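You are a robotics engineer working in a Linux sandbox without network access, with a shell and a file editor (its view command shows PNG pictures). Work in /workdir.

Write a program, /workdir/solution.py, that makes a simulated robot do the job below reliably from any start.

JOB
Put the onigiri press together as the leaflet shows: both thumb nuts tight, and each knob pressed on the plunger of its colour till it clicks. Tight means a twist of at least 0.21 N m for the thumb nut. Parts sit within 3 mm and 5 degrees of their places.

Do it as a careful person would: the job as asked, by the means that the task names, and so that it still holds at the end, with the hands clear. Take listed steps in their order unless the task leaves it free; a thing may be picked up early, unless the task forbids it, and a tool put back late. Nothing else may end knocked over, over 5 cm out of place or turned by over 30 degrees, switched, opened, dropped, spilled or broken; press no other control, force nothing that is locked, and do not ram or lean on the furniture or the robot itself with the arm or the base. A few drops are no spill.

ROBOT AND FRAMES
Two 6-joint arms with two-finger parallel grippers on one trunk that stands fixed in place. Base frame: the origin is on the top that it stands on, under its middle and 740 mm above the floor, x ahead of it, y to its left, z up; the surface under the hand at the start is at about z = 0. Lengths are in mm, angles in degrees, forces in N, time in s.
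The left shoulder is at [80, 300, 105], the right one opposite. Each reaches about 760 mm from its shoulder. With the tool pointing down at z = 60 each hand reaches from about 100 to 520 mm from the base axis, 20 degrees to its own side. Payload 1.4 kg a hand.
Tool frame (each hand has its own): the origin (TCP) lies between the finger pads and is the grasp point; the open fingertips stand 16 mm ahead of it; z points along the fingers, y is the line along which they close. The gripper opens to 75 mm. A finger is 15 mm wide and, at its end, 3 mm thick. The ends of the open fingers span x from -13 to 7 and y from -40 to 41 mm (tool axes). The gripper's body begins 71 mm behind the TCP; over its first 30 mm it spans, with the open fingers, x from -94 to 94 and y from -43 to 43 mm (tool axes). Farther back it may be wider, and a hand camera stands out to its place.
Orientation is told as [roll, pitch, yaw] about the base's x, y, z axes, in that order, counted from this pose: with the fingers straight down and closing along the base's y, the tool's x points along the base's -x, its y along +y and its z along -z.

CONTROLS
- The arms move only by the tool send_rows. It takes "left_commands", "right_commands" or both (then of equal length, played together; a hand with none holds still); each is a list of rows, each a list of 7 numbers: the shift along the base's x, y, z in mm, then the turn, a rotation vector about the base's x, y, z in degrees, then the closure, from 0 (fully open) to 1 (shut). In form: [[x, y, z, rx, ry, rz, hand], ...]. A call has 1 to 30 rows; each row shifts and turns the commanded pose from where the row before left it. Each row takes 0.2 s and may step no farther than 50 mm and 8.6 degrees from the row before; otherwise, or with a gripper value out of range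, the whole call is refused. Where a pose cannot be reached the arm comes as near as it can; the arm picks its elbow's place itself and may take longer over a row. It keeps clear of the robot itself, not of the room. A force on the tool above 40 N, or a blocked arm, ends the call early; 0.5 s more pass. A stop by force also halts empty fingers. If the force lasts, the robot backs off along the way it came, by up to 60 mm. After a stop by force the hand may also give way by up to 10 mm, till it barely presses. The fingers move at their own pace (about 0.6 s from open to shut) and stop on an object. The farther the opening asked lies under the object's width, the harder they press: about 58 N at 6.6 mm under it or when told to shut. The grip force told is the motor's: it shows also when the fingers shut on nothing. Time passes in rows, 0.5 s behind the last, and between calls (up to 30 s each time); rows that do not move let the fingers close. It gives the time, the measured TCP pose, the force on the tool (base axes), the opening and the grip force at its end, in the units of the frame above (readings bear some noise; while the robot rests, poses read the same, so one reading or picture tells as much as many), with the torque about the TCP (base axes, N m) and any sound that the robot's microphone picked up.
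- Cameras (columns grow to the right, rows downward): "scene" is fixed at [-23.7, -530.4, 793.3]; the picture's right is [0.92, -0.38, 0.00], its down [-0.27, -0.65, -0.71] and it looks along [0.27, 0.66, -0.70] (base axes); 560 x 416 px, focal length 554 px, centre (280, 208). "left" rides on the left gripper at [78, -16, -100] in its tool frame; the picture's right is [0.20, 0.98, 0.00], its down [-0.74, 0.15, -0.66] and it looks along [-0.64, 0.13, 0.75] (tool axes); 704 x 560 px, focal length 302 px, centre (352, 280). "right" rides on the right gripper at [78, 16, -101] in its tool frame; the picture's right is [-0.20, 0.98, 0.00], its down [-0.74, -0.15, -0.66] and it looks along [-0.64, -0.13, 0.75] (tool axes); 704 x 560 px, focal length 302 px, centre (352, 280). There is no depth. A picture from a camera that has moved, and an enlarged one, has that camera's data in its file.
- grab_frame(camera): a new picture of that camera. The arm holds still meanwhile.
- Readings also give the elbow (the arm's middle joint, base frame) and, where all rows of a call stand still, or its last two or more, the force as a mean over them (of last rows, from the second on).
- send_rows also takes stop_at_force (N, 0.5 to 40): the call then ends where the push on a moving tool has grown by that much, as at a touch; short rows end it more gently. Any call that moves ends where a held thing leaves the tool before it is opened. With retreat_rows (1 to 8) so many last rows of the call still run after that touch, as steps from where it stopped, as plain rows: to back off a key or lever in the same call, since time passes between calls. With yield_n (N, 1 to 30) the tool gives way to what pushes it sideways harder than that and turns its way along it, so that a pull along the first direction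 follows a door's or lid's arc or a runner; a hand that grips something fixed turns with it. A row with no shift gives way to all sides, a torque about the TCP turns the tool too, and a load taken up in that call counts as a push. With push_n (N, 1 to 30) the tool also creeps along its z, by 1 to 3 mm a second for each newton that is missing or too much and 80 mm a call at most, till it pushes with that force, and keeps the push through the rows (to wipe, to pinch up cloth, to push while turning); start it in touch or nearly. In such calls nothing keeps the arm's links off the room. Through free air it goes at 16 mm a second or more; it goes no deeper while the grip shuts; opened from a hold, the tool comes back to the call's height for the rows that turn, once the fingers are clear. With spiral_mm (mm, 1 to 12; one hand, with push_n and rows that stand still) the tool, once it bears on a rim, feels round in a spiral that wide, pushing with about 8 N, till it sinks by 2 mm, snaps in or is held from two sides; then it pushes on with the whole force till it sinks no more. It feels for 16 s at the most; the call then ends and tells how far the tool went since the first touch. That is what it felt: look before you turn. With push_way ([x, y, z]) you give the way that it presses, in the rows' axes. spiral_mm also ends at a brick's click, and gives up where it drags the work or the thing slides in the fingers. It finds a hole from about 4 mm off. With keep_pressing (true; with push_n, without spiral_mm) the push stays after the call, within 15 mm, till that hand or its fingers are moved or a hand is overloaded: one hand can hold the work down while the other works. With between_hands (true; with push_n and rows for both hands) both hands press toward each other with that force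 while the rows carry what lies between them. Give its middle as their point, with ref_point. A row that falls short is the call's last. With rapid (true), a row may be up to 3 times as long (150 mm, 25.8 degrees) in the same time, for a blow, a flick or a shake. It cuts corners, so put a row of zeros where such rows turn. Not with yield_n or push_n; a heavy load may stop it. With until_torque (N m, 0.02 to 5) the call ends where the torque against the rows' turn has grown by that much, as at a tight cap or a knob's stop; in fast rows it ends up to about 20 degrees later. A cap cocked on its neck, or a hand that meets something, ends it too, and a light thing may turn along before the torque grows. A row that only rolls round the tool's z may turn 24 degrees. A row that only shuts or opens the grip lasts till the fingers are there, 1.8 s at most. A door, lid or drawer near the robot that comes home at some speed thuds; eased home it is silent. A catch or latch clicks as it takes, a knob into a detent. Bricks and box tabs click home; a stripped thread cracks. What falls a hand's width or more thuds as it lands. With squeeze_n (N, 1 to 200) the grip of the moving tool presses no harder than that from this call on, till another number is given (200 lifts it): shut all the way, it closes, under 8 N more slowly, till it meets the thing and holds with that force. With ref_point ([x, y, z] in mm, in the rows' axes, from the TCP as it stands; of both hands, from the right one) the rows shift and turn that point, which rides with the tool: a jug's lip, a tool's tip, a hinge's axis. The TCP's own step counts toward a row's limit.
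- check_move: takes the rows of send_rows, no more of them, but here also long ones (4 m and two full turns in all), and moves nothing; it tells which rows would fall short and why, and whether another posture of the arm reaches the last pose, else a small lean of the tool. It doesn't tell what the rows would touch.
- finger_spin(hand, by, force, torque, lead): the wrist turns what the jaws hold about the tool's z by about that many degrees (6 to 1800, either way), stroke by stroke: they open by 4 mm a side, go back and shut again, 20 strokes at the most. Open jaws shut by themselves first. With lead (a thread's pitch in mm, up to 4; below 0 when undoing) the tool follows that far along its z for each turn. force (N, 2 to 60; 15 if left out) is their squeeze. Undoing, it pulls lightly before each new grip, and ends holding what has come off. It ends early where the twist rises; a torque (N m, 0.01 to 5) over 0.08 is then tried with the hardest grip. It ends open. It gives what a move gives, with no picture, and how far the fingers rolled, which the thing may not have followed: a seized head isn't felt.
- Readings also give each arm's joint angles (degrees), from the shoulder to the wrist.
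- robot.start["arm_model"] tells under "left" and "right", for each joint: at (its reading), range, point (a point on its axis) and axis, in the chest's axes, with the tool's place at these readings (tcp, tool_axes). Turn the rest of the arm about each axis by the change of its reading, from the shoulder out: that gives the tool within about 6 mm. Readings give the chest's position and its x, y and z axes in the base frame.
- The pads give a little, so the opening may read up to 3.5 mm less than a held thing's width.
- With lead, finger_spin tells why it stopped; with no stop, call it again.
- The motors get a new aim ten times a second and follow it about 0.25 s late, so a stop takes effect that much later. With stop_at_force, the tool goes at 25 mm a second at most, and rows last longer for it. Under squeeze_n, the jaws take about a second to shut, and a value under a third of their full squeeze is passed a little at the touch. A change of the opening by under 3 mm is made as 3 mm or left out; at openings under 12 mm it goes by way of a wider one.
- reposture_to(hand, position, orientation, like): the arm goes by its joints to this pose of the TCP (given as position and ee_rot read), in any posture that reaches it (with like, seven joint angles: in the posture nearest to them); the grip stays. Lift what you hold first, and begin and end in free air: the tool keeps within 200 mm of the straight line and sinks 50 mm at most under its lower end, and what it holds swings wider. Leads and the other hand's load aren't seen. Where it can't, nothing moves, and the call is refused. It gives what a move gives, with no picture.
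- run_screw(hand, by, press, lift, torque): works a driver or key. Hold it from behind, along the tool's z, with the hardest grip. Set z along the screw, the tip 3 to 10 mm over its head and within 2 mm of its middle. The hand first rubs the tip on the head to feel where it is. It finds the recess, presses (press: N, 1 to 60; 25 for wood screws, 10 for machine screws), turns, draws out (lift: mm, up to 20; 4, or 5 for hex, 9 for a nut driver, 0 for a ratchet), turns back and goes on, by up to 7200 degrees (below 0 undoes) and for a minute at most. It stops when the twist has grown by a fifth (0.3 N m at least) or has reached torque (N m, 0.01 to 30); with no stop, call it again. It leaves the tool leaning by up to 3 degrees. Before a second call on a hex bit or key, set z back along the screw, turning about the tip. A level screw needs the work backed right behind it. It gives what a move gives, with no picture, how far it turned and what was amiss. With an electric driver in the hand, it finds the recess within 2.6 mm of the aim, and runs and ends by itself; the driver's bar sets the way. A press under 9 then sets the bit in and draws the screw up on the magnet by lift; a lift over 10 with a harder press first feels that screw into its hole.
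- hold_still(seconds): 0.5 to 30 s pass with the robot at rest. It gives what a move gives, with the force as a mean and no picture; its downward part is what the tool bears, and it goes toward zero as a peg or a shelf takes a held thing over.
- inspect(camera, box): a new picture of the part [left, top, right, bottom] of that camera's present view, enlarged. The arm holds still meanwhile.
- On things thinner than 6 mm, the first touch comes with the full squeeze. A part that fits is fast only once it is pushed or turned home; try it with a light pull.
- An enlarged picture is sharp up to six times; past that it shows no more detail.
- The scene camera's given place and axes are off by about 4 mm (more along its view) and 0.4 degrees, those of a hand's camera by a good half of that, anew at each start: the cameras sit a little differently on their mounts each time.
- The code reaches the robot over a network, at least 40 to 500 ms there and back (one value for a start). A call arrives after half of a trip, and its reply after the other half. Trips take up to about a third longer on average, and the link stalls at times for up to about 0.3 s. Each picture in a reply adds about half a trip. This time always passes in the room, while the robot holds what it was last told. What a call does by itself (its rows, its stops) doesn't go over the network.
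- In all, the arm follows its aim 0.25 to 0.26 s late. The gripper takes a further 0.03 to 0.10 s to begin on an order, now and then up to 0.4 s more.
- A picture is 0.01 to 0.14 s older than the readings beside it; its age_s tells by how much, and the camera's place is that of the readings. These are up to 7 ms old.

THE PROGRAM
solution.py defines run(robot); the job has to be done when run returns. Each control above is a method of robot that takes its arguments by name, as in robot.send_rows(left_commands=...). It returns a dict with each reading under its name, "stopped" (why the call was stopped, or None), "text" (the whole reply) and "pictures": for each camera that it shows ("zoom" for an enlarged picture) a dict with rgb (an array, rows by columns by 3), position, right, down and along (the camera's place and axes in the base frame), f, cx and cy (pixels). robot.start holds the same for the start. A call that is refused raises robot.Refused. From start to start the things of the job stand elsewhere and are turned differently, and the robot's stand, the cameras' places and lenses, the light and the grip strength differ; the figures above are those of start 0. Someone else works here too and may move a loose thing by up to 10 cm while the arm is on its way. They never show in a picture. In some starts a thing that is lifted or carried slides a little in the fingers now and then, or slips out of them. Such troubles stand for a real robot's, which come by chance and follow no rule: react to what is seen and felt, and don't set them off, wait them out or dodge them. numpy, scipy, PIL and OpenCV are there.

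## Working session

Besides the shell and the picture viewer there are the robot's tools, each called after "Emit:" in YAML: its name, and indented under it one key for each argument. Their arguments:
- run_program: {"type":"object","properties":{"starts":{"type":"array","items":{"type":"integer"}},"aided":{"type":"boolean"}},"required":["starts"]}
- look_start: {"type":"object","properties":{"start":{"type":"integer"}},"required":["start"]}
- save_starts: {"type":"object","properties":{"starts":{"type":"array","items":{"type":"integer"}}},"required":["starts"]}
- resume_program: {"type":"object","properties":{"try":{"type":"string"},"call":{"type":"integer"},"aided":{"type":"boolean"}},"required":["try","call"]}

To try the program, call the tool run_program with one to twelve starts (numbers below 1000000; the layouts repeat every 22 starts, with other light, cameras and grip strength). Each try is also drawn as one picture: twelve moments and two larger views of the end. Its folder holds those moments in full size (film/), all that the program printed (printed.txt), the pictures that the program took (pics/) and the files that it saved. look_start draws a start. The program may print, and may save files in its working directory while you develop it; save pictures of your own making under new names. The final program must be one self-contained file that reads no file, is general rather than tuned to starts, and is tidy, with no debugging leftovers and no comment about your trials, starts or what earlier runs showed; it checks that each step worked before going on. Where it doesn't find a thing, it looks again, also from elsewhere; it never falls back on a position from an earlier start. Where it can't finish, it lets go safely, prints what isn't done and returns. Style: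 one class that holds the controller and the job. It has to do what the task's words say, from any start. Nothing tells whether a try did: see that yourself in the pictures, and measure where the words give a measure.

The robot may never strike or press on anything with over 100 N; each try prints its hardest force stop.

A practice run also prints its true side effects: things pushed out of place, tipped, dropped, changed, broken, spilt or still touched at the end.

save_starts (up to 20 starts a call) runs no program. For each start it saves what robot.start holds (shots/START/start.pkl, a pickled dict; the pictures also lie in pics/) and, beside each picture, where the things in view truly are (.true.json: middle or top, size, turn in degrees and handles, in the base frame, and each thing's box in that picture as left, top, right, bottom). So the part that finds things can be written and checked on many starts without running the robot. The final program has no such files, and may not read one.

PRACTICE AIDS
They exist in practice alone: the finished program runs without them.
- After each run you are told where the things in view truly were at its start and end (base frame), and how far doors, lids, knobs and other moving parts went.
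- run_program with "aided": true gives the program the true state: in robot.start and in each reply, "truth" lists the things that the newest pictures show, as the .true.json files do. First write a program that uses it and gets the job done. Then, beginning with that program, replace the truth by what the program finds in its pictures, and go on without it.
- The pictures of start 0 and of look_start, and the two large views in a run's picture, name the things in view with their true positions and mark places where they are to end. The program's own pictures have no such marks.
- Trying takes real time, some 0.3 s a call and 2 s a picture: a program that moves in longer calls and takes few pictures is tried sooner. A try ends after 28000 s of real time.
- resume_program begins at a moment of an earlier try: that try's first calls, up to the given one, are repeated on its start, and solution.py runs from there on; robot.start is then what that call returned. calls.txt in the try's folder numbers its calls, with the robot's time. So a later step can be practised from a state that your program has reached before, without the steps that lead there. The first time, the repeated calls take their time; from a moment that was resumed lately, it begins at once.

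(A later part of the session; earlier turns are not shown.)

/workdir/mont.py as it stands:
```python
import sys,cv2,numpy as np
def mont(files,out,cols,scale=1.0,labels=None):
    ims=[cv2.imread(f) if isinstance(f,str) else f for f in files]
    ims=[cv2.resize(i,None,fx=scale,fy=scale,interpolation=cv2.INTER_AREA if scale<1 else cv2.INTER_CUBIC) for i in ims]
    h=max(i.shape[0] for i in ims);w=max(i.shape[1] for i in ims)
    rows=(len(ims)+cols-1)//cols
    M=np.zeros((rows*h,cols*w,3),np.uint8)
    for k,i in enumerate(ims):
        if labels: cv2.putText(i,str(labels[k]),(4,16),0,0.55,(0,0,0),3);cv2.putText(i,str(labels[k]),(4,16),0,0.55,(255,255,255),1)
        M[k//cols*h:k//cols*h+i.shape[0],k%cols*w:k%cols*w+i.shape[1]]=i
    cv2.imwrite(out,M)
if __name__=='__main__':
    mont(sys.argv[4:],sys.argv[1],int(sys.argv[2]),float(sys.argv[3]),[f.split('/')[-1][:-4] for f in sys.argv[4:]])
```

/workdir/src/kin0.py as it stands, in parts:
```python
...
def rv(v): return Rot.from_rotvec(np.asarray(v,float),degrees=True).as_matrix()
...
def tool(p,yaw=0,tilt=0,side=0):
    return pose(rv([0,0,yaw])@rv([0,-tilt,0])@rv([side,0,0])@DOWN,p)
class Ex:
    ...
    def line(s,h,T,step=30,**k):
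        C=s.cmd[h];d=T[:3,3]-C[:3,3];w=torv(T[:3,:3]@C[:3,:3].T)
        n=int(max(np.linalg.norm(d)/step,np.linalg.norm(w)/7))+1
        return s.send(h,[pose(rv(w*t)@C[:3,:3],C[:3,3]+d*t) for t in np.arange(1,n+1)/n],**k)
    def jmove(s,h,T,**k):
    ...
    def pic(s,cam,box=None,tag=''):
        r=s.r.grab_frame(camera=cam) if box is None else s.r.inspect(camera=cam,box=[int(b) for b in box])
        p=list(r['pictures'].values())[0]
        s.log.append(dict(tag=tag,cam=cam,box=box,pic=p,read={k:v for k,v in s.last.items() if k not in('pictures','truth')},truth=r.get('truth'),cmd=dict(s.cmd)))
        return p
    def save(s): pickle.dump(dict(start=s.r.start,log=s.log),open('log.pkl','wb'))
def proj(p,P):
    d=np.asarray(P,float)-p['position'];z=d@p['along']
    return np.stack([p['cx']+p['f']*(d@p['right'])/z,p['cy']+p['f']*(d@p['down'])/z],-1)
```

Emit:
run_program:
  starts: [22,44]
  aided: true

```text
start 22: the program ran to its end; ended at 53 s after 52 calls; force stops 0; side effects: none; picture: runs/008_start22/film.png
truly, at the start (base frame, mm): onigiri press base middle [350.0, 170.0, 57.0], turned -90.0 degrees; mould plate middle [466.0, 161.0, 9.0], turned -90.0 degrees; heart ring middle [191.0, 306.0, 18.0], turned 64.0 degrees; heart plunger middle [236.0, 131.0, 45.0], turned -85.0 degrees; triangle ring middle [384.0, 364.0, 18.0], turned 90.0 degrees; triangle plunger middle [257.0, -39.0, 45.0], turned -96.0 degrees; round ring middle [449.0, -56.0, 18.0], turned 137.0 degrees; round plunger middle [353.0, -85.0, 45.0], turned 124.0 degrees; guide bar middle [532.0, 115.0, 6.0], turned -92.0 degrees; pink knob middle [158.0, 206.0, 15.0], turned -42.0 degrees; yellow knob middle [243.0, 209.0, 15.0], turned 163.0 degrees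; green knob middle [338.0, -13.0, 15.0], turned 94.0 degrees; thumb nut middle [462.0, 291.0, 9.0], turned -92.0 degrees; thumb nut middle [478.0, 348.0, 9.0], turned 67.0 degrees; green divider middle [320.0, -275.0, 25.0], turned -90.0 degrees; green divider middle [320.0, -235.0, 25.0], turned -90.0 degrees
truly, at the end (base frame, mm): onigiri press base middle [350.0, 170.0, 57.0], turned -90.0 degrees; mould plate middle [466.0, 161.0, 9.0], turned -90.0 degrees; heart ring middle [191.0, 306.0, 18.0], turned 64.0 degrees; heart plunger middle [236.0, 131.0, 45.0], turned -85.0 degrees; triangle ring middle [384.0, 364.0, 18.0], turned 90.0 degrees; triangle plunger middle [257.0, -39.0, 45.0], turned -96.0 degrees; round ring middle [449.0, -56.0, 18.0], turned 137.0 degrees; round plunger middle [353.0, -85.0, 45.0], turned 124.0 degrees; guide bar middle [532.0, 115.0, 6.0], turned -92.0 degrees; pink knob middle [158.0, 206.0, 15.0], turned -42.0 degrees; yellow knob middle [243.0, 209.0, 15.0], turned 163.0 degrees; green knob middle [338.0, -13.0, 15.0], turned 94.0 degrees; thumb nut middle [462.0, 291.0, 9.0], turned -92.0 degrees; thumb nut middle [478.0, 348.0, 9.0], turned 67.0 degrees; green divider middle [320.0, -275.0, 25.0], turned -90.0 degrees; green divider middle [320.0, -235.0, 25.0], turned -90.0 degrees
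 [-0.  -0.4  0.2] fk-read [ 0.1 -0.6  0.1] [-0.1 -0.  -0. ] [24.3  9.5 88.7 82.1 89.8 24.1] [0.9, 0.1, -0.9] 4
[300, 250, 150] 0 0 cmd-read [-0.3  0.3  0.5] [-0.1 -0.3  0.1] fk-read [-0.3  0.  -0.1] [ 0.1  0.1 -0. ] [10.1  4.1 94.9 81.4 90.1 10. ] [-1.6, 0.5, -0.8] 6
[300, 90, 150] -15 0 cmd-read [-0.1 -1.6 -0.6] [ 0.3  0.2 -0.2] fk-read [-0.4  0.2  0. ] [ 0.   0.1 -0. ] [37.8 19.2 76.2 84.3 89.9 23. ] [-2.6, 2.4, -1.0] 8
[350, 170, 160] 0 10 cmd-read [0.3 0.4 0.4] [-0.  -0.3  0.2] fk-read [-0.3 -0.1 -0.2] [ 0.1  0.  -0.1] [23.2 11.2 83.5 76.4 93.8 22.6] [1.0, -0.6, 0.9] 10
[350, 300, 150] -90 0 cmd-read [-1.7  0.2  0.4] [-0.3 -0.  -0.4] fk-read [0.3 0.4 0.1] [-0.  -0.1 -0. ] [  8.7   5.3  93.5  81.2  90.3 -80.9] [1.1, -0.5, 0.2] 12
[350, 200, 145] -90 0 cmd-read [ 1.1  0.  -0.4] [0.  0.1 0.1] fk-read [-0.3  0.1  0.3] [-0.  0. -0.] [ 26.5  11.1  87.7  81.1  90.  -63.6] [-1.1, 0.4, -0.3] 14
[330, 100, 140] -90 0 cmd-read [ 0.1 -1.7 -0.9] [ 0.3 -0.   0.1] fk-read [-0.1  0.2 -0.1] [ 0.  -0.   0.1] [ 41.8  20.2  77.1  82.5  89.8 -48.2] [-0.6, 1.6, 0.3] 16
[330, 150, 145] 60 0 cmd-read [ 0.4 -0.3  1.3] [-0.1 -0.   0.3] fk-read [-0.1 -0.1  0.1] [-0.  0. -0.] [21.   9.  90.6 80.5 90.1 80.7] [1.2, 0.1, -0.3] 19
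[350, 250, 140] 90 0 cmd-read [-0.1  0.9 -0.1] [-0.2 -0.2  0.3] fk-read [-0.1 -0.2  0. ] [ 0.  -0.  -0.1] [ 1.5  4.2 96.8 79.2 90.2 91.1] [1.5, -1.2, 0.2] 21
[250, 170, 160] 0 0 cmd-read [-2.   0.1  1. ] [ 0.   0.  -0.3] fk-read [-0.3  0.2  0. ] [ 0.   0.1 -0. ] [28.8 -0.2 97.1 83.2 90.  29.1] [1.1, 0.1, -1.2] 24
[200, 200, 165] -20 0 cmd-read [-1.7  0.3  0. ] [ 0.2  0.2 -0.2] fk-read [-0.  -0.2 -0.3] [ 0.1 -0.  -0. ] [ 32.2 -11.6 105.9  85.5  90.   12.4] [-0.2, 0.1, 0.7] 26
[250, 170, 220] 0 15 cmd-read [-0.1 -0.2  0.8] [ 0.2 -0.1  0.3] fk-read [-0.5 -0.2  0.3] [-0.  0.  0.] [34.3 -8.5 89.5 86.5 98.1 33.2] [-0.7, 1.4, -0.7] 28
[440, 170, 150] 0 20 cmd-read [ 0.8 -0.5 -0.1] [-0.1 -0.2  0.1] fk-read [ 0.2 -0.1 -0.1] [-0.   0.   0.1] [19.6 20.9 73.8 66.6 96.6 18.5] [-1.5, 0.4, -0.5] 30
[420, 130, 150] -30 20 cmd-read [-1.1 -1.4  1.5] [-0.6 -0.2 -0.4] fk-read [ 0.1 -0.   0.4] [-0.1 -0.1  0. ] [25.  19.9 75.5 65.  88.8 -4.4] [1.8, -1.2, 0.3] 32
[430, 250, 150] -60 15 cmd-read [-0.5  0.3 -0.7] [-0.1  0.3 -0.1] fk-read [0.1 0.1 0.1] [ 0. -0. -0.] [  7.7  20.4  73.5  76.5  78.3 -51.3] [-0.8, -0.1, -0.3] 34
[420, 170, 150] -10 25 cmd-read [-0.6  0.   0.9] [-0.2 -0.6  0.3] fk-read [-0.1  0.1  0.1] [-0.1 -0.1 -0. ] [20.6 11.7 86.9 57.3 94.3  9.4] [0.9, -0.2, 0.7] 36

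start 44: the program ran to its end; ended at 41 s after 52 calls; force stops 0; side effects: none; picture: runs/008_start44/film.png
truly, at the start (base frame, mm): onigiri press base middle [350.0, 170.0, 57.0], turned -90.0 degrees; mould plate middle [466.0, 161.0, 9.0], turned -90.0 degrees; heart ring middle [191.0, 306.0, 18.0], turned 64.0 degrees; heart plunger middle [236.0, 131.0, 45.0], turned -85.0 degrees; triangle ring middle [384.0, 364.0, 18.0], turned 90.0 degrees; triangle plunger middle [257.0, -39.0, 45.0], turned -96.0 degrees; round ring middle [449.0, -56.0, 18.0], turned 137.0 degrees; round plunger middle [353.0, -85.0, 45.0], turned 124.0 degrees; guide bar middle [532.0, 115.0, 6.0], turned -92.0 degrees; pink knob middle [158.0, 206.0, 15.0], turned -42.0 degrees; yellow knob middle [243.0, 209.0, 15.0], turned 163.0 degrees; green knob middle [338.0, -13.0, 15.0], turned 94.0 degrees; thumb nut middle [462.0, 291.0, 9.0], turned -92.0 degrees; thumb nut middle [478.0, 348.0, 9.0], turned 67.0 degrees; green divider middle [320.0, -275.0, 25.0], turned -90.0 degrees; green divider middle [320.0, -235.0, 25.0], turned -90.0 degrees
truly, at the end (base frame, mm): onigiri press base middle [350.0, 170.0, 57.0], turned -90.0 degrees; mould plate middle [466.0, 161.0, 9.0], turned -90.0 degrees; heart ring middle [191.0, 306.0, 18.0], turned 64.0 degrees; heart plunger middle [236.0, 131.0, 45.0], turned -85.0 degrees; triangle ring middle [384.0, 364.0, 18.0], turned 90.0 degrees; triangle plunger middle [257.0, -39.0, 45.0], turned -96.0 degrees; round ring middle [449.0, -56.0, 18.0], turned 137.0 degrees; round plunger middle [353.0, -85.0, 45.0], turned 124.0 degrees; guide bar middle [532.0, 115.0, 6.0], turned -92.0 degrees;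 pink knob middle [158.0, 206.0, 15.0], turned -42.0 degrees; yellow knob middle [243.0, 209.0, 15.0], turned 163.0 degrees; green knob middle [338.0, -13.0, 15.0], turned 94.0 degrees; thumb nut middle [462.0, 291.0, 9.0], turned -92.0 degrees; thumb nut middle [478.0, 348.0, 9.0], turned 67.0 degrees; green divider middle [320.0, -275.0, 25.0], turned -90.0 degrees; green divider middle [320.0, -235.0, 25.0], turned -90.0 degrees
 -0.3 -0.1] fk-read [-0.2  0.1  0. ] [-0.1  0.1  0.1] [24.3  9.2 89.1 82.  89.8 24.5] [-0.4, 0.2, -0.7] 4
[300, 250, 150] 0 0 cmd-read [-0.2 -0.2  0. ] [-0.2 -0.3  0. ] fk-read [ 0.2 -0.2  0.6] [-0.1 -0.1  0.1] [10.   4.  94.7 81.5 90.1 10.1] [0.4, 0.2, -0.2] 5
[300, 90, 150] -15 0 cmd-read [-0.8  0.8 -0.4] [ 0.3  0.2 -0.1] fk-read [ 0.  -0.1  0.3] [ 0.  -0.1 -0.1] [38.1 19.7 75.5 84.4 90.  23.1] [-0.6, 0.1, -0.7] 7
[350, 170, 160] 0 10 cmd-read [-0.5  3.1  0.6] [-0.1 -0.4  0.2] fk-read [ 0.   0.2 -0. ] [ 0.  -0.   0.1] [23.5 11.7 82.9 76.6 93.9 23.1] [1.2, -0.6, -0.2] 8
[350, 300, 150] -90 0 cmd-read [-1.6 -0.2  0.4] [-0.2 -0.  -0.1] fk-read [-0.2 -0.3  0.2] [ 0. -0. -0.] [  8.7   5.1  93.7  81.2  90.2 -81.2] [0.3, 0.0, -0.1] 11
[350, 200, 145] -90 0 cmd-read [ 0.1 -0.4 -0.1] [ 0.  -0.1 -0.1] fk-read [ 0.1  0.2 -0.1] [ 0. -0. -0.] [ 26.3  11.5  87.4  81.2  90.  -63.6] [-1.0, 0.5, -0.3] 12
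[330, 100, 140] -90 0 cmd-read [-0.6 -0.9  0.3] [ 0.3 -0.1 -0.1] fk-read [ 0.1 -0.2  0.1] [-0.1 -0.  -0. ] [ 41.8  20.5  76.9  82.4  89.7 -48.1] [0.5, 1.4, -0.9] 14
[330, 150, 145] 60 0 cmd-read [-0.4  0.8  0.1] [-0.2 -0.1  0.5] fk-read [ 0.4 -0.1 -0. ] [-0.1 -0.1 -0. ] [21.1  9.4 89.9 80.8 90.1 80.6] [-0.3, -0.3, -0.1] 17
[350, 250, 140] 90 0 cmd-read [-0.2 -0.3  0. ] [-0.2 -0.2  0.4] fk-read [-0.2  0.   0.1] [ 0.  0. -0.] [ 1.2  4.2 96.8 79.2 90.2 90.8] [0.2, -0.3, 0.2] 18
[250, 170, 160] 0 0 cmd-read [-0.8 -0.5  0.1] [ 0.2  0.  -0.3] fk-read [-0.2 -0.2 -0.1] [ 0.1 -0.  -0. ] [28.8 -0.6 97.3 83.2 89.9 29.1] [2.4, 0.1, 0.9] 21
[200, 200, 165] -20 0 cmd-read [-1.1 -0.3  0.5] [ 0.3  0.2 -0.5] fk-read [ 0.  -0.1  0.2] [-0.  -0.1 -0. ] [ 32.  -12.  106.2  85.4  89.9  12.5] [0.1, 1.1, 0.7] 23
[250, 170, 220] 0 15 cmd-read [ 0.2 -0.9  0.7] [ 0.1 -0.   0. ] fk-read [ 0.1 -0.3 -0.2] [-0.   0.1  0. ] [34.2 -8.6 89.7 86.4 98.2 33.3] [-0.3, -0.3, 0.1] 24
[440, 170, 150] 0 20 cmd-read [ 0.2  0.7 -0.8] [-0.1  0.3 -0.1] fk-read [0.2 0.1 0.5] [-0.  -0.1  0. ] [19.8 20.6 74.  66.2 96.9 18.8] [2.0, -1.5, 1.1] 26
[420, 130, 150] -30 20 cmd-read [-0.7 -1.2  2.8] [-0.6 -0.5 -0.2] fk-read [-0.4 -0.4 -0.1] [0.  0.1 0. ] [25.1 20.1 75.6 65.1 88.7 -4.5] [1.2, 0.1, 0.1] 27
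[430, 250, 150] -60 15 cmd-read [-0.5  0.4 -1.1] [-0.2  0.6 -0.3] fk-read [-0.4 -0.  -0.2] [-0.   0.1  0. ] [  7.8  20.1  73.9  76.2  78.5 -51. ] [-0.5, -0.6, 1.0] 29
[420, 170, 150] -10 25 cmd-read [-0.8 -0.8  1. ] [-0.1 -0.3  0. ] fk-read [-0.5 -0.1  0.3] [-0.1  0.1  0. ] [20.5 11.4 87.3 57.  94.3  9.6] [0.5, -0.1, 0.5] 31
```

```bash
cd /workdir; ls runs/008_start22/pics/*.png | tr '\n' ' '; P=runs/008_start22/pics; python3 mont.py v/a.png 3 0.9 $(ls $P/*zoom.png | head -2) $(ls $P/*left.png | sed -n '2p;5p;6p;7p;9p;12p;14p')
```

```text
runs/008_start22/pics/000_left.png runs/008_start22/pics/000_right.png runs/008_start22/pics/000_scene.png runs/008_start22/pics/002_zoom.png runs/008_start22/pics/004_zoom.png runs/008_start22/pics/007_left.png runs/008_start22/pics/008_zoom.png runs/008_start22/pics/010_left.png runs/008_start22/pics/011_zoom.png runs/008_start22/pics/014_left.png runs/008_start22/pics/015_zoom.png runs/008_start22/pics/017_left.png runs/008_start22/pics/018_zoom.png runs/008_start22/pics/021_left.png runs/008_start22/pics/022_zoom.png runs/008_start22/pics/024_left.png runs/008_start22/pics/025_zoom.png runs/008_start22/pics/027_left.png runs/008_start22/pics/029_zoom.png runs/008_start22/pics/032_left.png runs/008_start22/pics/033_zoom.png runs/008_start22/pics/035_left.png runs/008_start22/pics/036_zoom.png runs/008_start22/pics/039_left.png runs/008_start22/pics/040_zoom.png runs/008_start22/pics/042_left.png runs/008_start22/pics/043_zoom.png runs/008_start22/pics/045_left.png runs/008_start22/pics/047_zoom.png runs/008_start22/pics/049_left.png runs/008_start22/pics/050_zoom.png runs/008_start22/pics/053_left.png runs/008_start22/pics/054_zoom.png runs/008_start22/pics/056_left.png runs/008_start22/pics/057_zoom.png runs/008_start22/pics/060_left.png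 runs/008_start22/pics/061_zoom.png 
```

View /workdir/v/a.png

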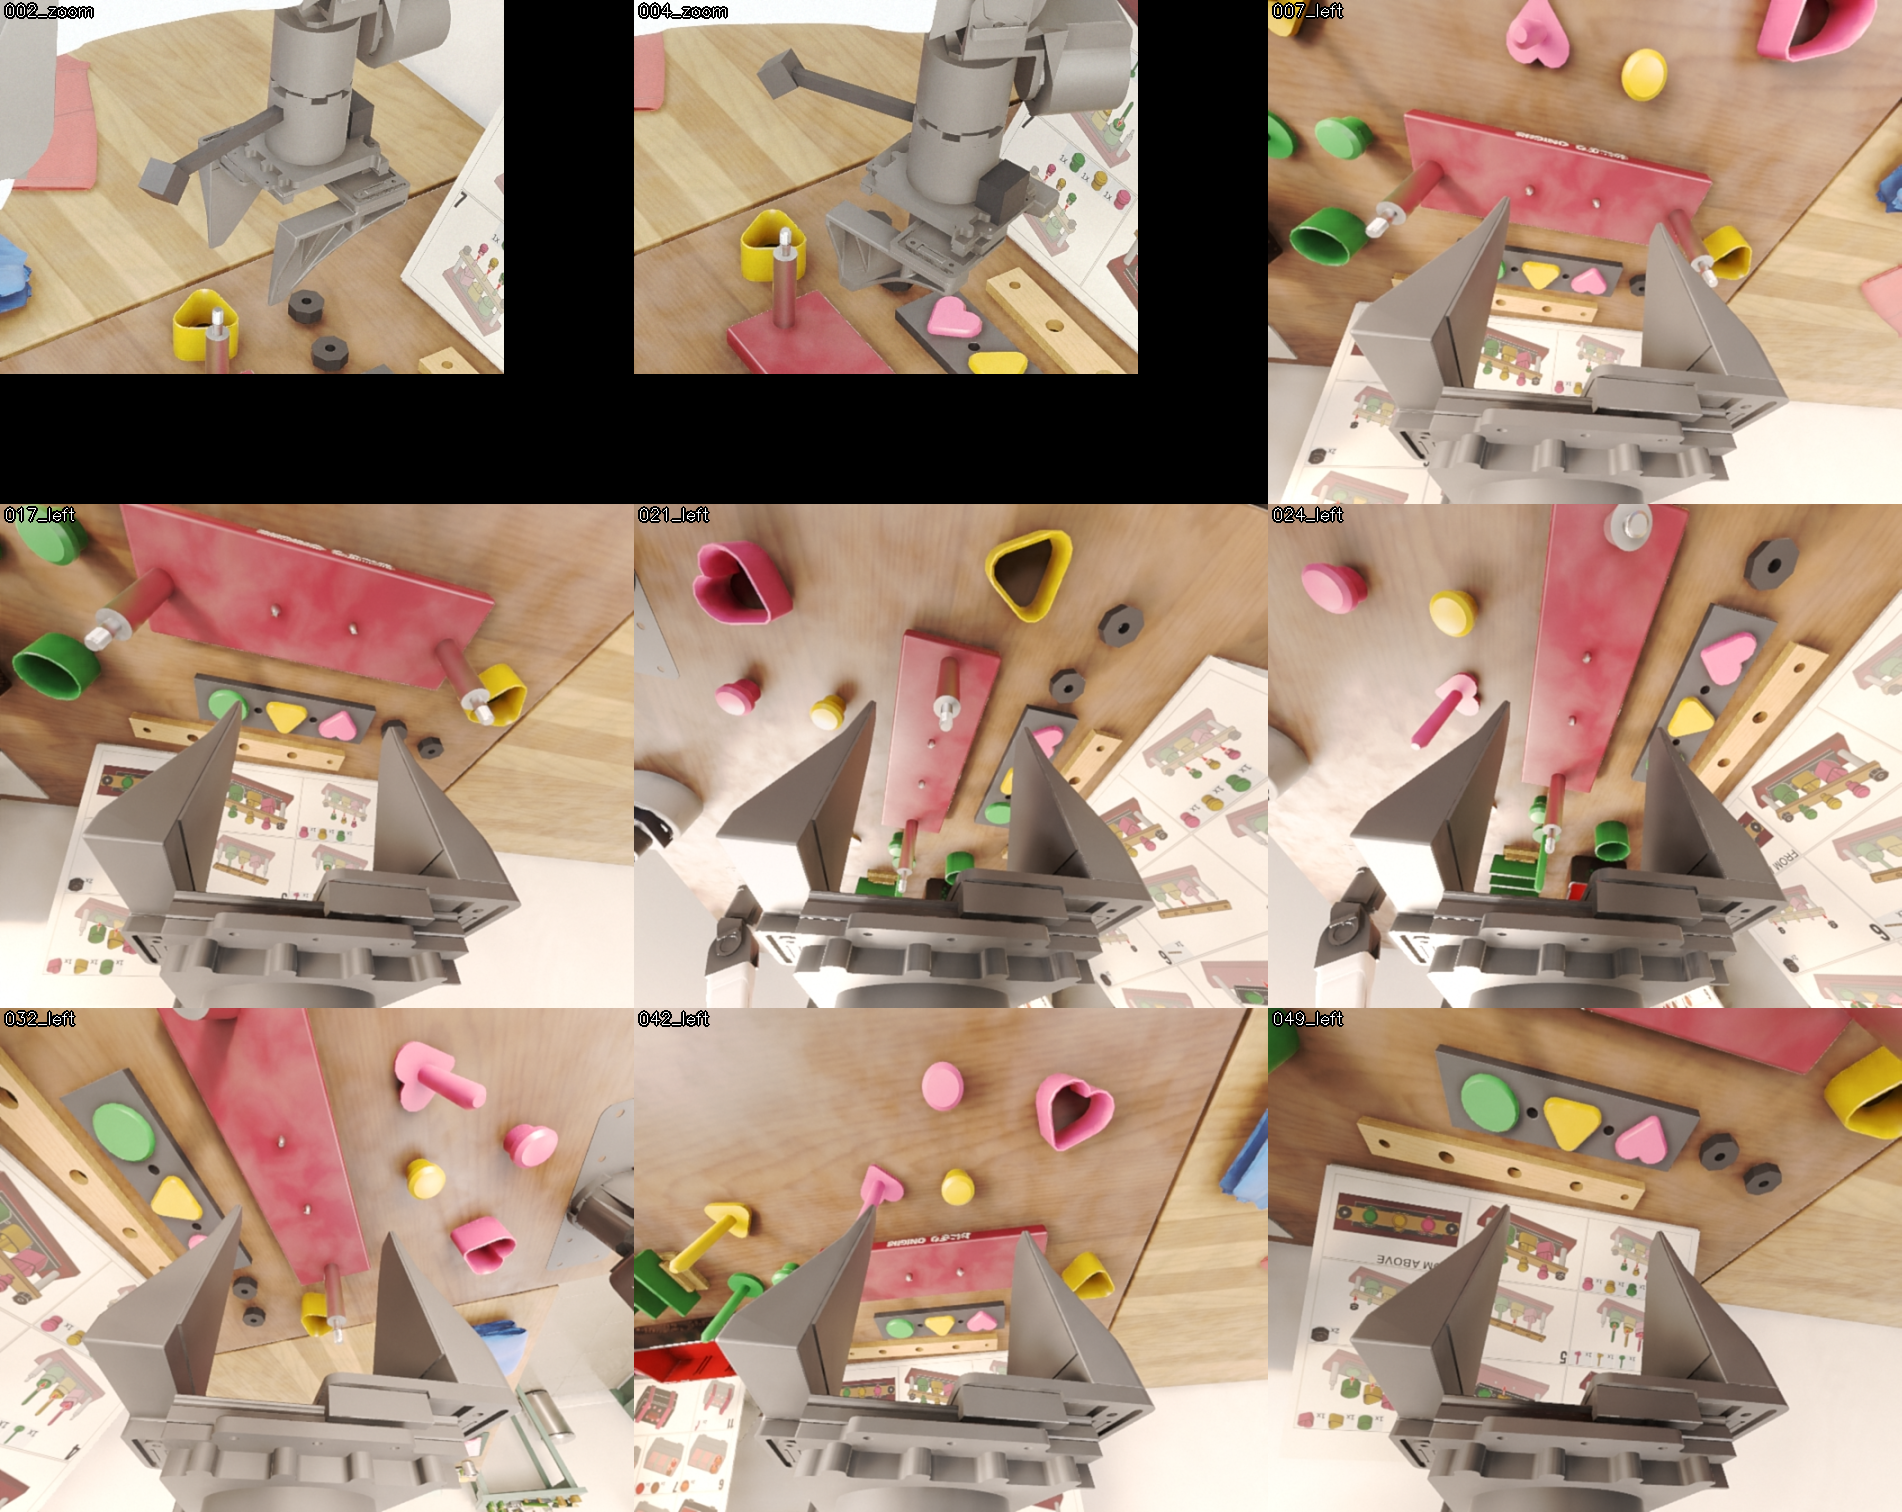

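```bash
cd /workdir; cat > src/e3.py <<'E'
def run(robot):
    x=Ex(robot);h='left'
    sc=robot.start['pictures']['scene']
    x.line(h,tool([330,330,150]))
    x.jmove(h,tool([190,560,160],60))
    for t in robot.start['truth']:
        c=np.array(t['centre']);n=t['name']
        if not any(k in n for k in['ring','plung','pink knob','nut','plate','bar','base']):continue
        a=np.array([np.cos(np.radians(t['yaw'])),np.sin(np.radians(t['yaw'])),0])
        pts=[c]
        if 'base' in n: pts=[c+a*115,c-a*115,c-[0,0,40]]
        if 'plate' in n: pts=[c+a*45,c-a*45]
        if 'bar' in n: pts=[c+a*80,c-a*80]
        for P in pts:
            u,v=proj(sc,P)
            if 47<u<513 and 35<v<381: x.pic('scene',[u-46.5,v-34.5,u+46.5,v+34.5],n)
    x.save()
E
cat src/kin0.py src/e3.py > solution.py
```

```text
(no output)
```

Emit:
run_program:
  starts: [14,10]
  aided: true

```text
start 14: the program ran to its end; ended at 7 s after 18 calls; force stops 0; side effects: none; picture: runs/009_start14/film.png
truly, at the start (base frame, mm): onigiri press base middle [336.0, 186.0, 57.0], turned -85.0 degrees; mould plate middle [450.0, 195.0, 9.0], turned 92.0 degrees; heart ring middle [230.0, 202.0, 18.0], turned -55.0 degrees; heart plunger middle [261.0, -68.0, 45.0], turned 14.0 degrees; triangle ring middle [200.0, 300.0, 18.0], turned -2.0 degrees; triangle plunger middle [104.0, 95.0, 45.0], turned -60.0 degrees; round ring middle [214.0, 69.0, 18.0], turned 46.0 degrees; round plunger middle [327.0, -91.0, 45.0], turned 92.0 degrees; guide bar middle [527.0, 54.0, 6.0], turned -87.0 degrees; pink knob middle [245.0, 398.0, 15.0], turned -24.0 degrees; yellow knob middle [117.0, 223.0, 15.0], turned 12.0 degrees; green knob middle [354.0, 404.0, 15.0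], turned -78.0 degrees; thumb nut middle [525.0, 341.0, 9.0], turned -110.0 degrees; thumb nut middle [461.0, 400.0, 9.0], turned -83.0 degrees; green divider middle [320.0, -275.0, 25.0], turned -90.0 degrees; green divider middle [320.0, -235.0, 25.0], turned -90.0 degrees
truly, at the end (base frame, mm): onigiri press base middle [336.0, 186.0, 57.0], turned -85.0 degrees; mould plate middle [450.0, 195.0, 9.0], turned 92.0 degrees; heart ring middle [230.0, 202.0, 18.0], turned -55.0 degrees; heart plunger middle [261.0, -68.0, 45.0], turned 14.0 degrees; triangle ring middle [200.0, 300.0, 18.0], turned -2.0 degrees; triangle plunger middle [104.0, 95.0, 45.0], turned -60.0 degrees; round ring middle [214.0, 69.0, 18.0], turned 46.0 degrees; round plunger middle [327.0, -91.0, 45.0], turned 92.0 degrees; guide bar middle [527.0, 54.0, 6.0], turned -87.0 degrees; pink knob middle [245.0, 398.0, 15.0], turned -24.0 degrees; yellow knob middle [117.0, 223.0, 15.0], turned 12.0 degrees; green knob middle [354.0, 404.0, 15.0], turned -78.0 degrees; thumb nut middle [525.0, 341.0, 9.0], turned -110.0 degrees; thumb nut middle [461.0, 400.0, 9.0], turned -83.0 degrees; green divider middle [320.0, -275.0, 25.0], turned -90.0 degrees; folded blue t-shirt middle [205.0, 559.0, 30.0], turned -89.0 degrees

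start 10: the program ran to its end; ended at 10 s after 18 calls; force stops 0; side effects: none; picture: runs/009_start10/film.png
truly, at the start (base frame, mm): onigiri press base middle [350.0, 170.0, 57.0], turned -90.0 degrees; mould plate middle [472.0, 182.0, 9.0], turned -87.0 degrees; heart ring middle [117.0, 97.0, 18.0], turned -21.0 degrees; heart plunger middle [305.0, -56.0, 45.0], turned 21.0 degrees; triangle ring middle [201.0, 65.0, 18.0], turned -121.0 degrees; triangle plunger middle [140.0, 232.0, 45.0], turned -89.0 degrees; round ring middle [495.0, -57.0, 18.0], turned -170.0 degrees; round plunger middle [180.0, -124.0, 45.0], turned -56.0 degrees; guide bar middle [540.0, 170.0, 6.0], turned -91.0 degrees; pink knob middle [320.0, 394.0, 15.0], turned 74.0 degrees; yellow knob middle [271.0, 149.0, 15.0], turned -168.0 degrees; green knob middle [463.0, 328.0, 15.0], turned -14.0 degrees; thumb nut middle [241.0, 224.0, 9.0], turned -148.0 degrees; thumb nut middle [236.0, 345.0, 9.0], turned 118.0 degrees; green divider middle [320.0, -275.0, 25.0], turned -90.0 degrees; green divider middle [320.0, -235.0, 25.0], turned -90.0 degrees
truly, at the end (base frame, mm): onigiri press base middle [350.0, 170.0, 57.0], turned -90.0 degrees; mould plate middle [472.0, 182.0, 9.0], turned -87.0 degrees; heart ring middle [117.0, 97.0, 18.0], turned -21.0 degrees; heart plunger middle [305.0, -56.0, 45.0], turned 21.0 degrees; triangle ring middle [201.0, 65.0, 18.0], turned -121.0 degrees; triangle plunger middle [140.0, 232.0, 45.0], turned -89.0 degrees; round ring middle [495.0, -57.0, 18.0], turned -170.0 degrees; round plunger middle [180.0, -124.0, 45.0], turned -56.0 degrees; guide bar middle [540.0, 170.0, 6.0], turned -91.0 degrees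; pink knob middle [320.0, 394.0, 15.0], turned 74.0 degrees; yellow knob middle [271.0, 149.0, 15.0], turned -168.0 degrees; green knob middle [463.0, 328.0, 15.0], turned -14.0 degrees; thumb nut middle [241.0, 224.0, 9.0], turned -148.0 degrees; thumb nut middle [236.0, 345.0, 9.0], turned 118.0 degrees; green divider middle [320.0, -275.0, 25.0], turned -90.0 degrees; folded blue t-shirt middle [205.0, 559.0, 30.0], turned -89.0 degrees
```

```bash
cd /workdir; python3 mont.py v/a.png 4 0.88 runs/009_start14/pics/*zoom.png; python3 mont.py v/b.png 4 0.88 runs/009_start10/pics/*zoom.png
```

```text
(no output)
```

View /workdir/v/a.png

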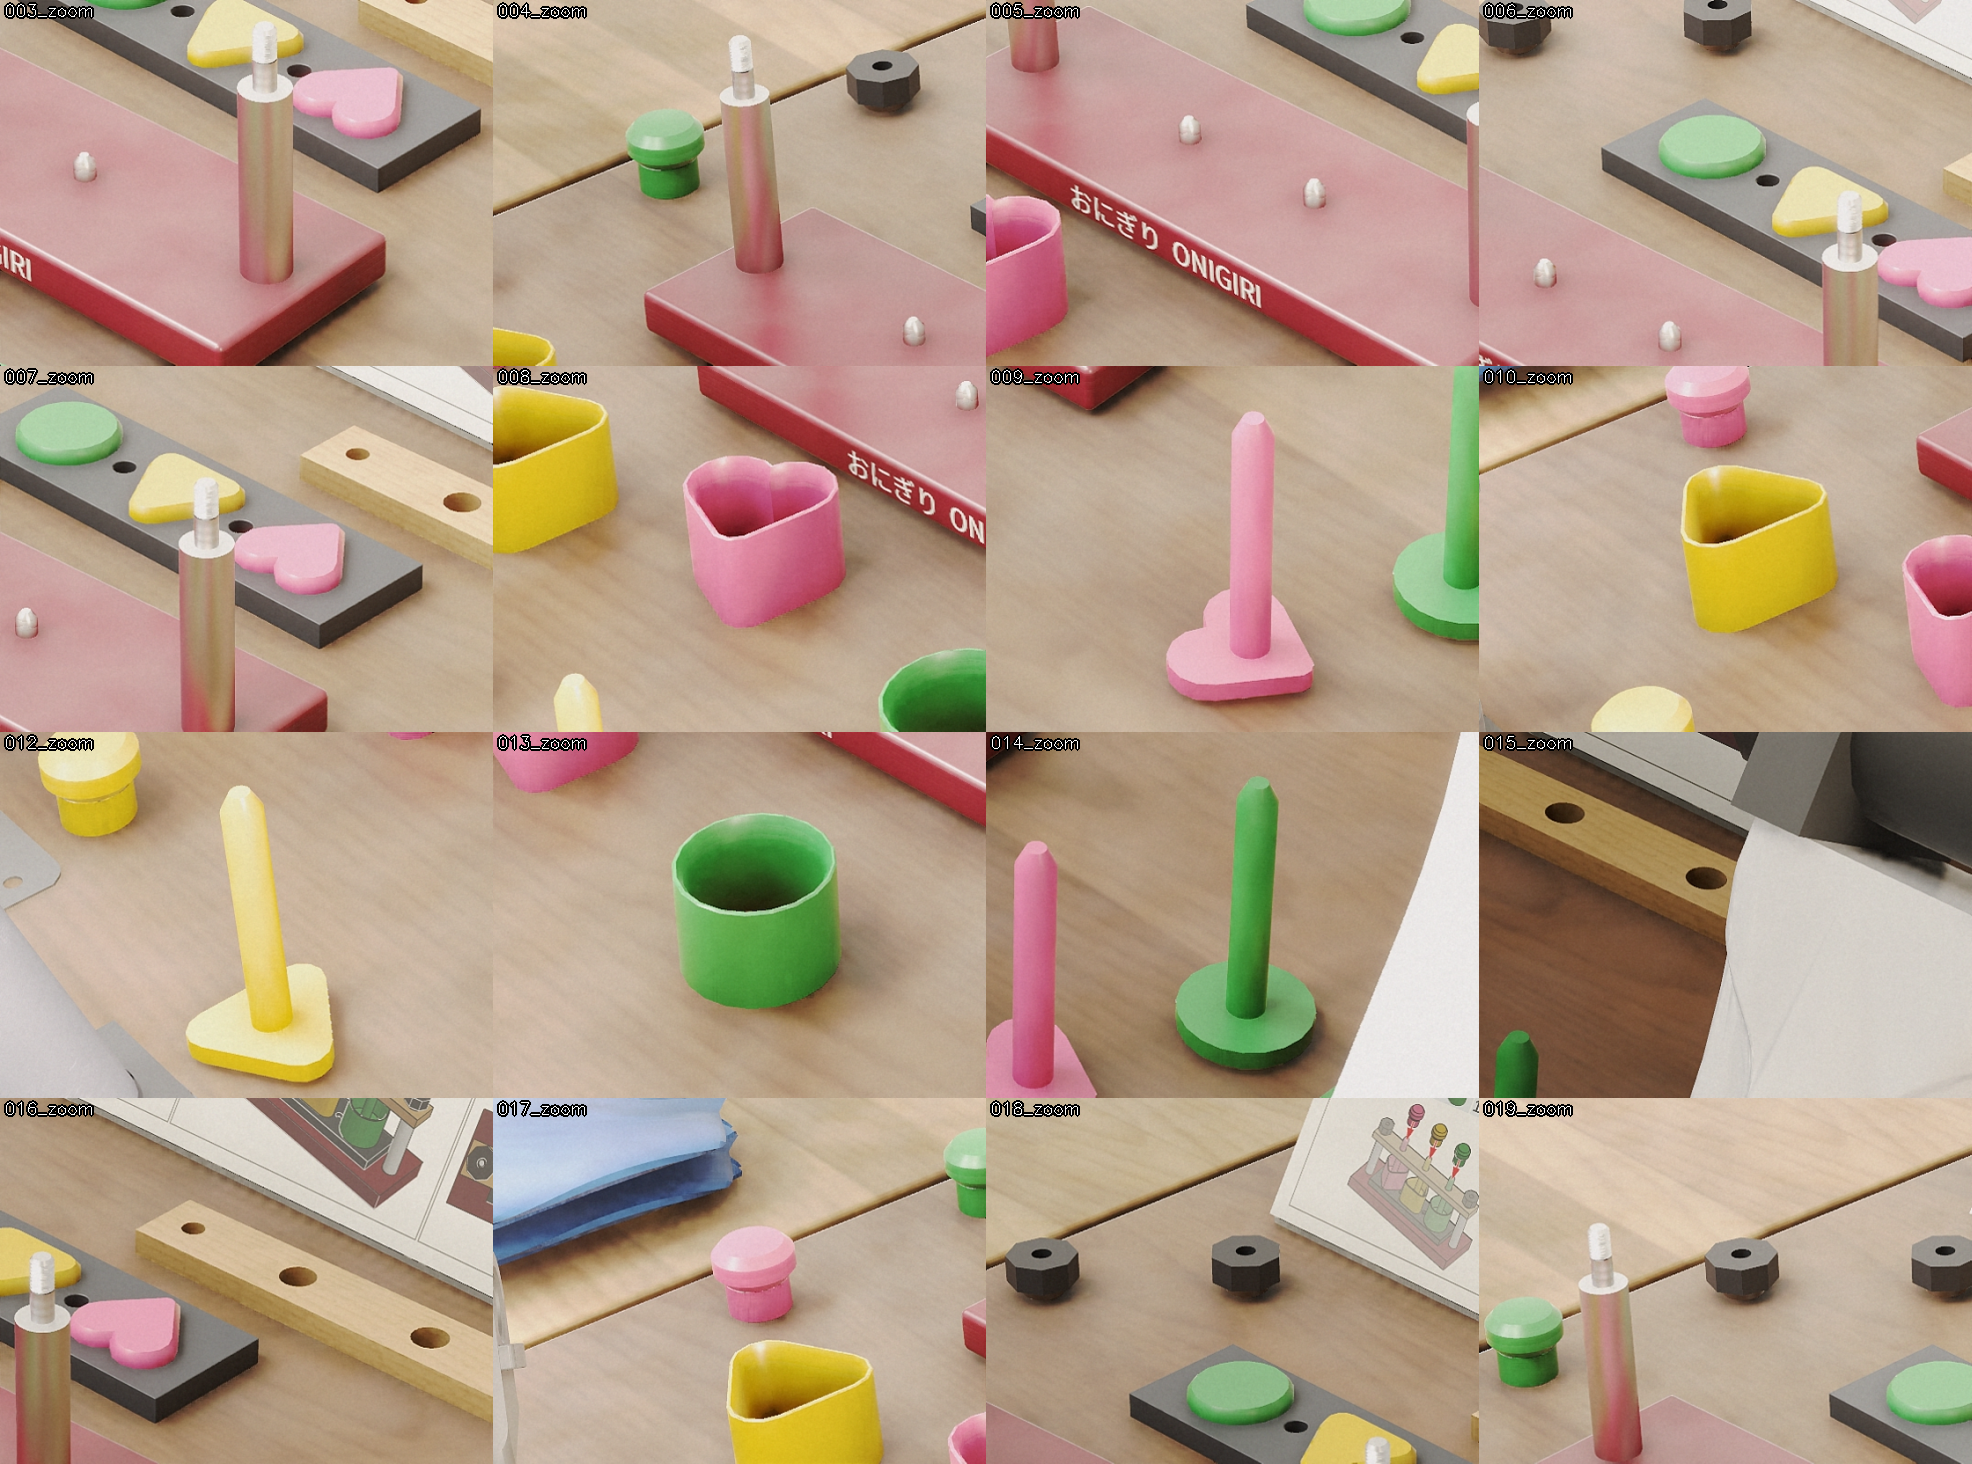

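```bash
cd /workdir
cat > rect.py <<'E'
import sys;sys.path.insert(0,'src')
from kin0 import *
def rectify(p,c,yaw,z,half=32,s=8):
    n=int(2*half*s);g=(np.arange(n)+.5)/s-half
    X,Y=np.meshgrid(g,-g);P=np.stack([X,Y,0*X],-1)@rv([0,0,yaw]).T+[c[0],c[1],z]
    uv=proj(p,P).astype(np.float32)-.5
    im=cv2.remap(p['rgb'][...,::-1].copy(),uv[...,0],uv[...,1],cv2.INTER_CUBIC)
    for k in range(-30,31,10):
        a=int((k+half)*s);im[a,::4]=0;im[::4,a]=0
    return im
if __name__=='__main__':
    from mont import mont
    L=pickle.load(open('runs/009_start10/log.pkl','rb'));th={t['name']:t for t in L['start']['truth']}
    ims=[];lab=[]
    for e in L['log']:
        n=e['tag'];t=th[n]
        if 'ring' in n: ims.append(rectify(e['pic'],t['centre'],t['yaw'],36,36,6));lab.append(n)
        if 'plunger' in n: ims.append(rectify(e['pic'],t['centre'],t['yaw'],7,36,6));lab.append(n)
        if 'plate' in n:
            a=np.array([np.cos(np.radians(t['yaw'])),np.sin(np.radians(t['yaw'])),0])
            for k in ([60,0] if 'plate' not in ''.join(lab) else [-60]):
                ims.append(rectify(e['pic'],t['centre']+a*k,t['yaw'],17,36,6));lab.append(n)
    mont(ims,'v/a.png',4,1,lab)
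E
python3 rect.py
```

```text
(no output)
```

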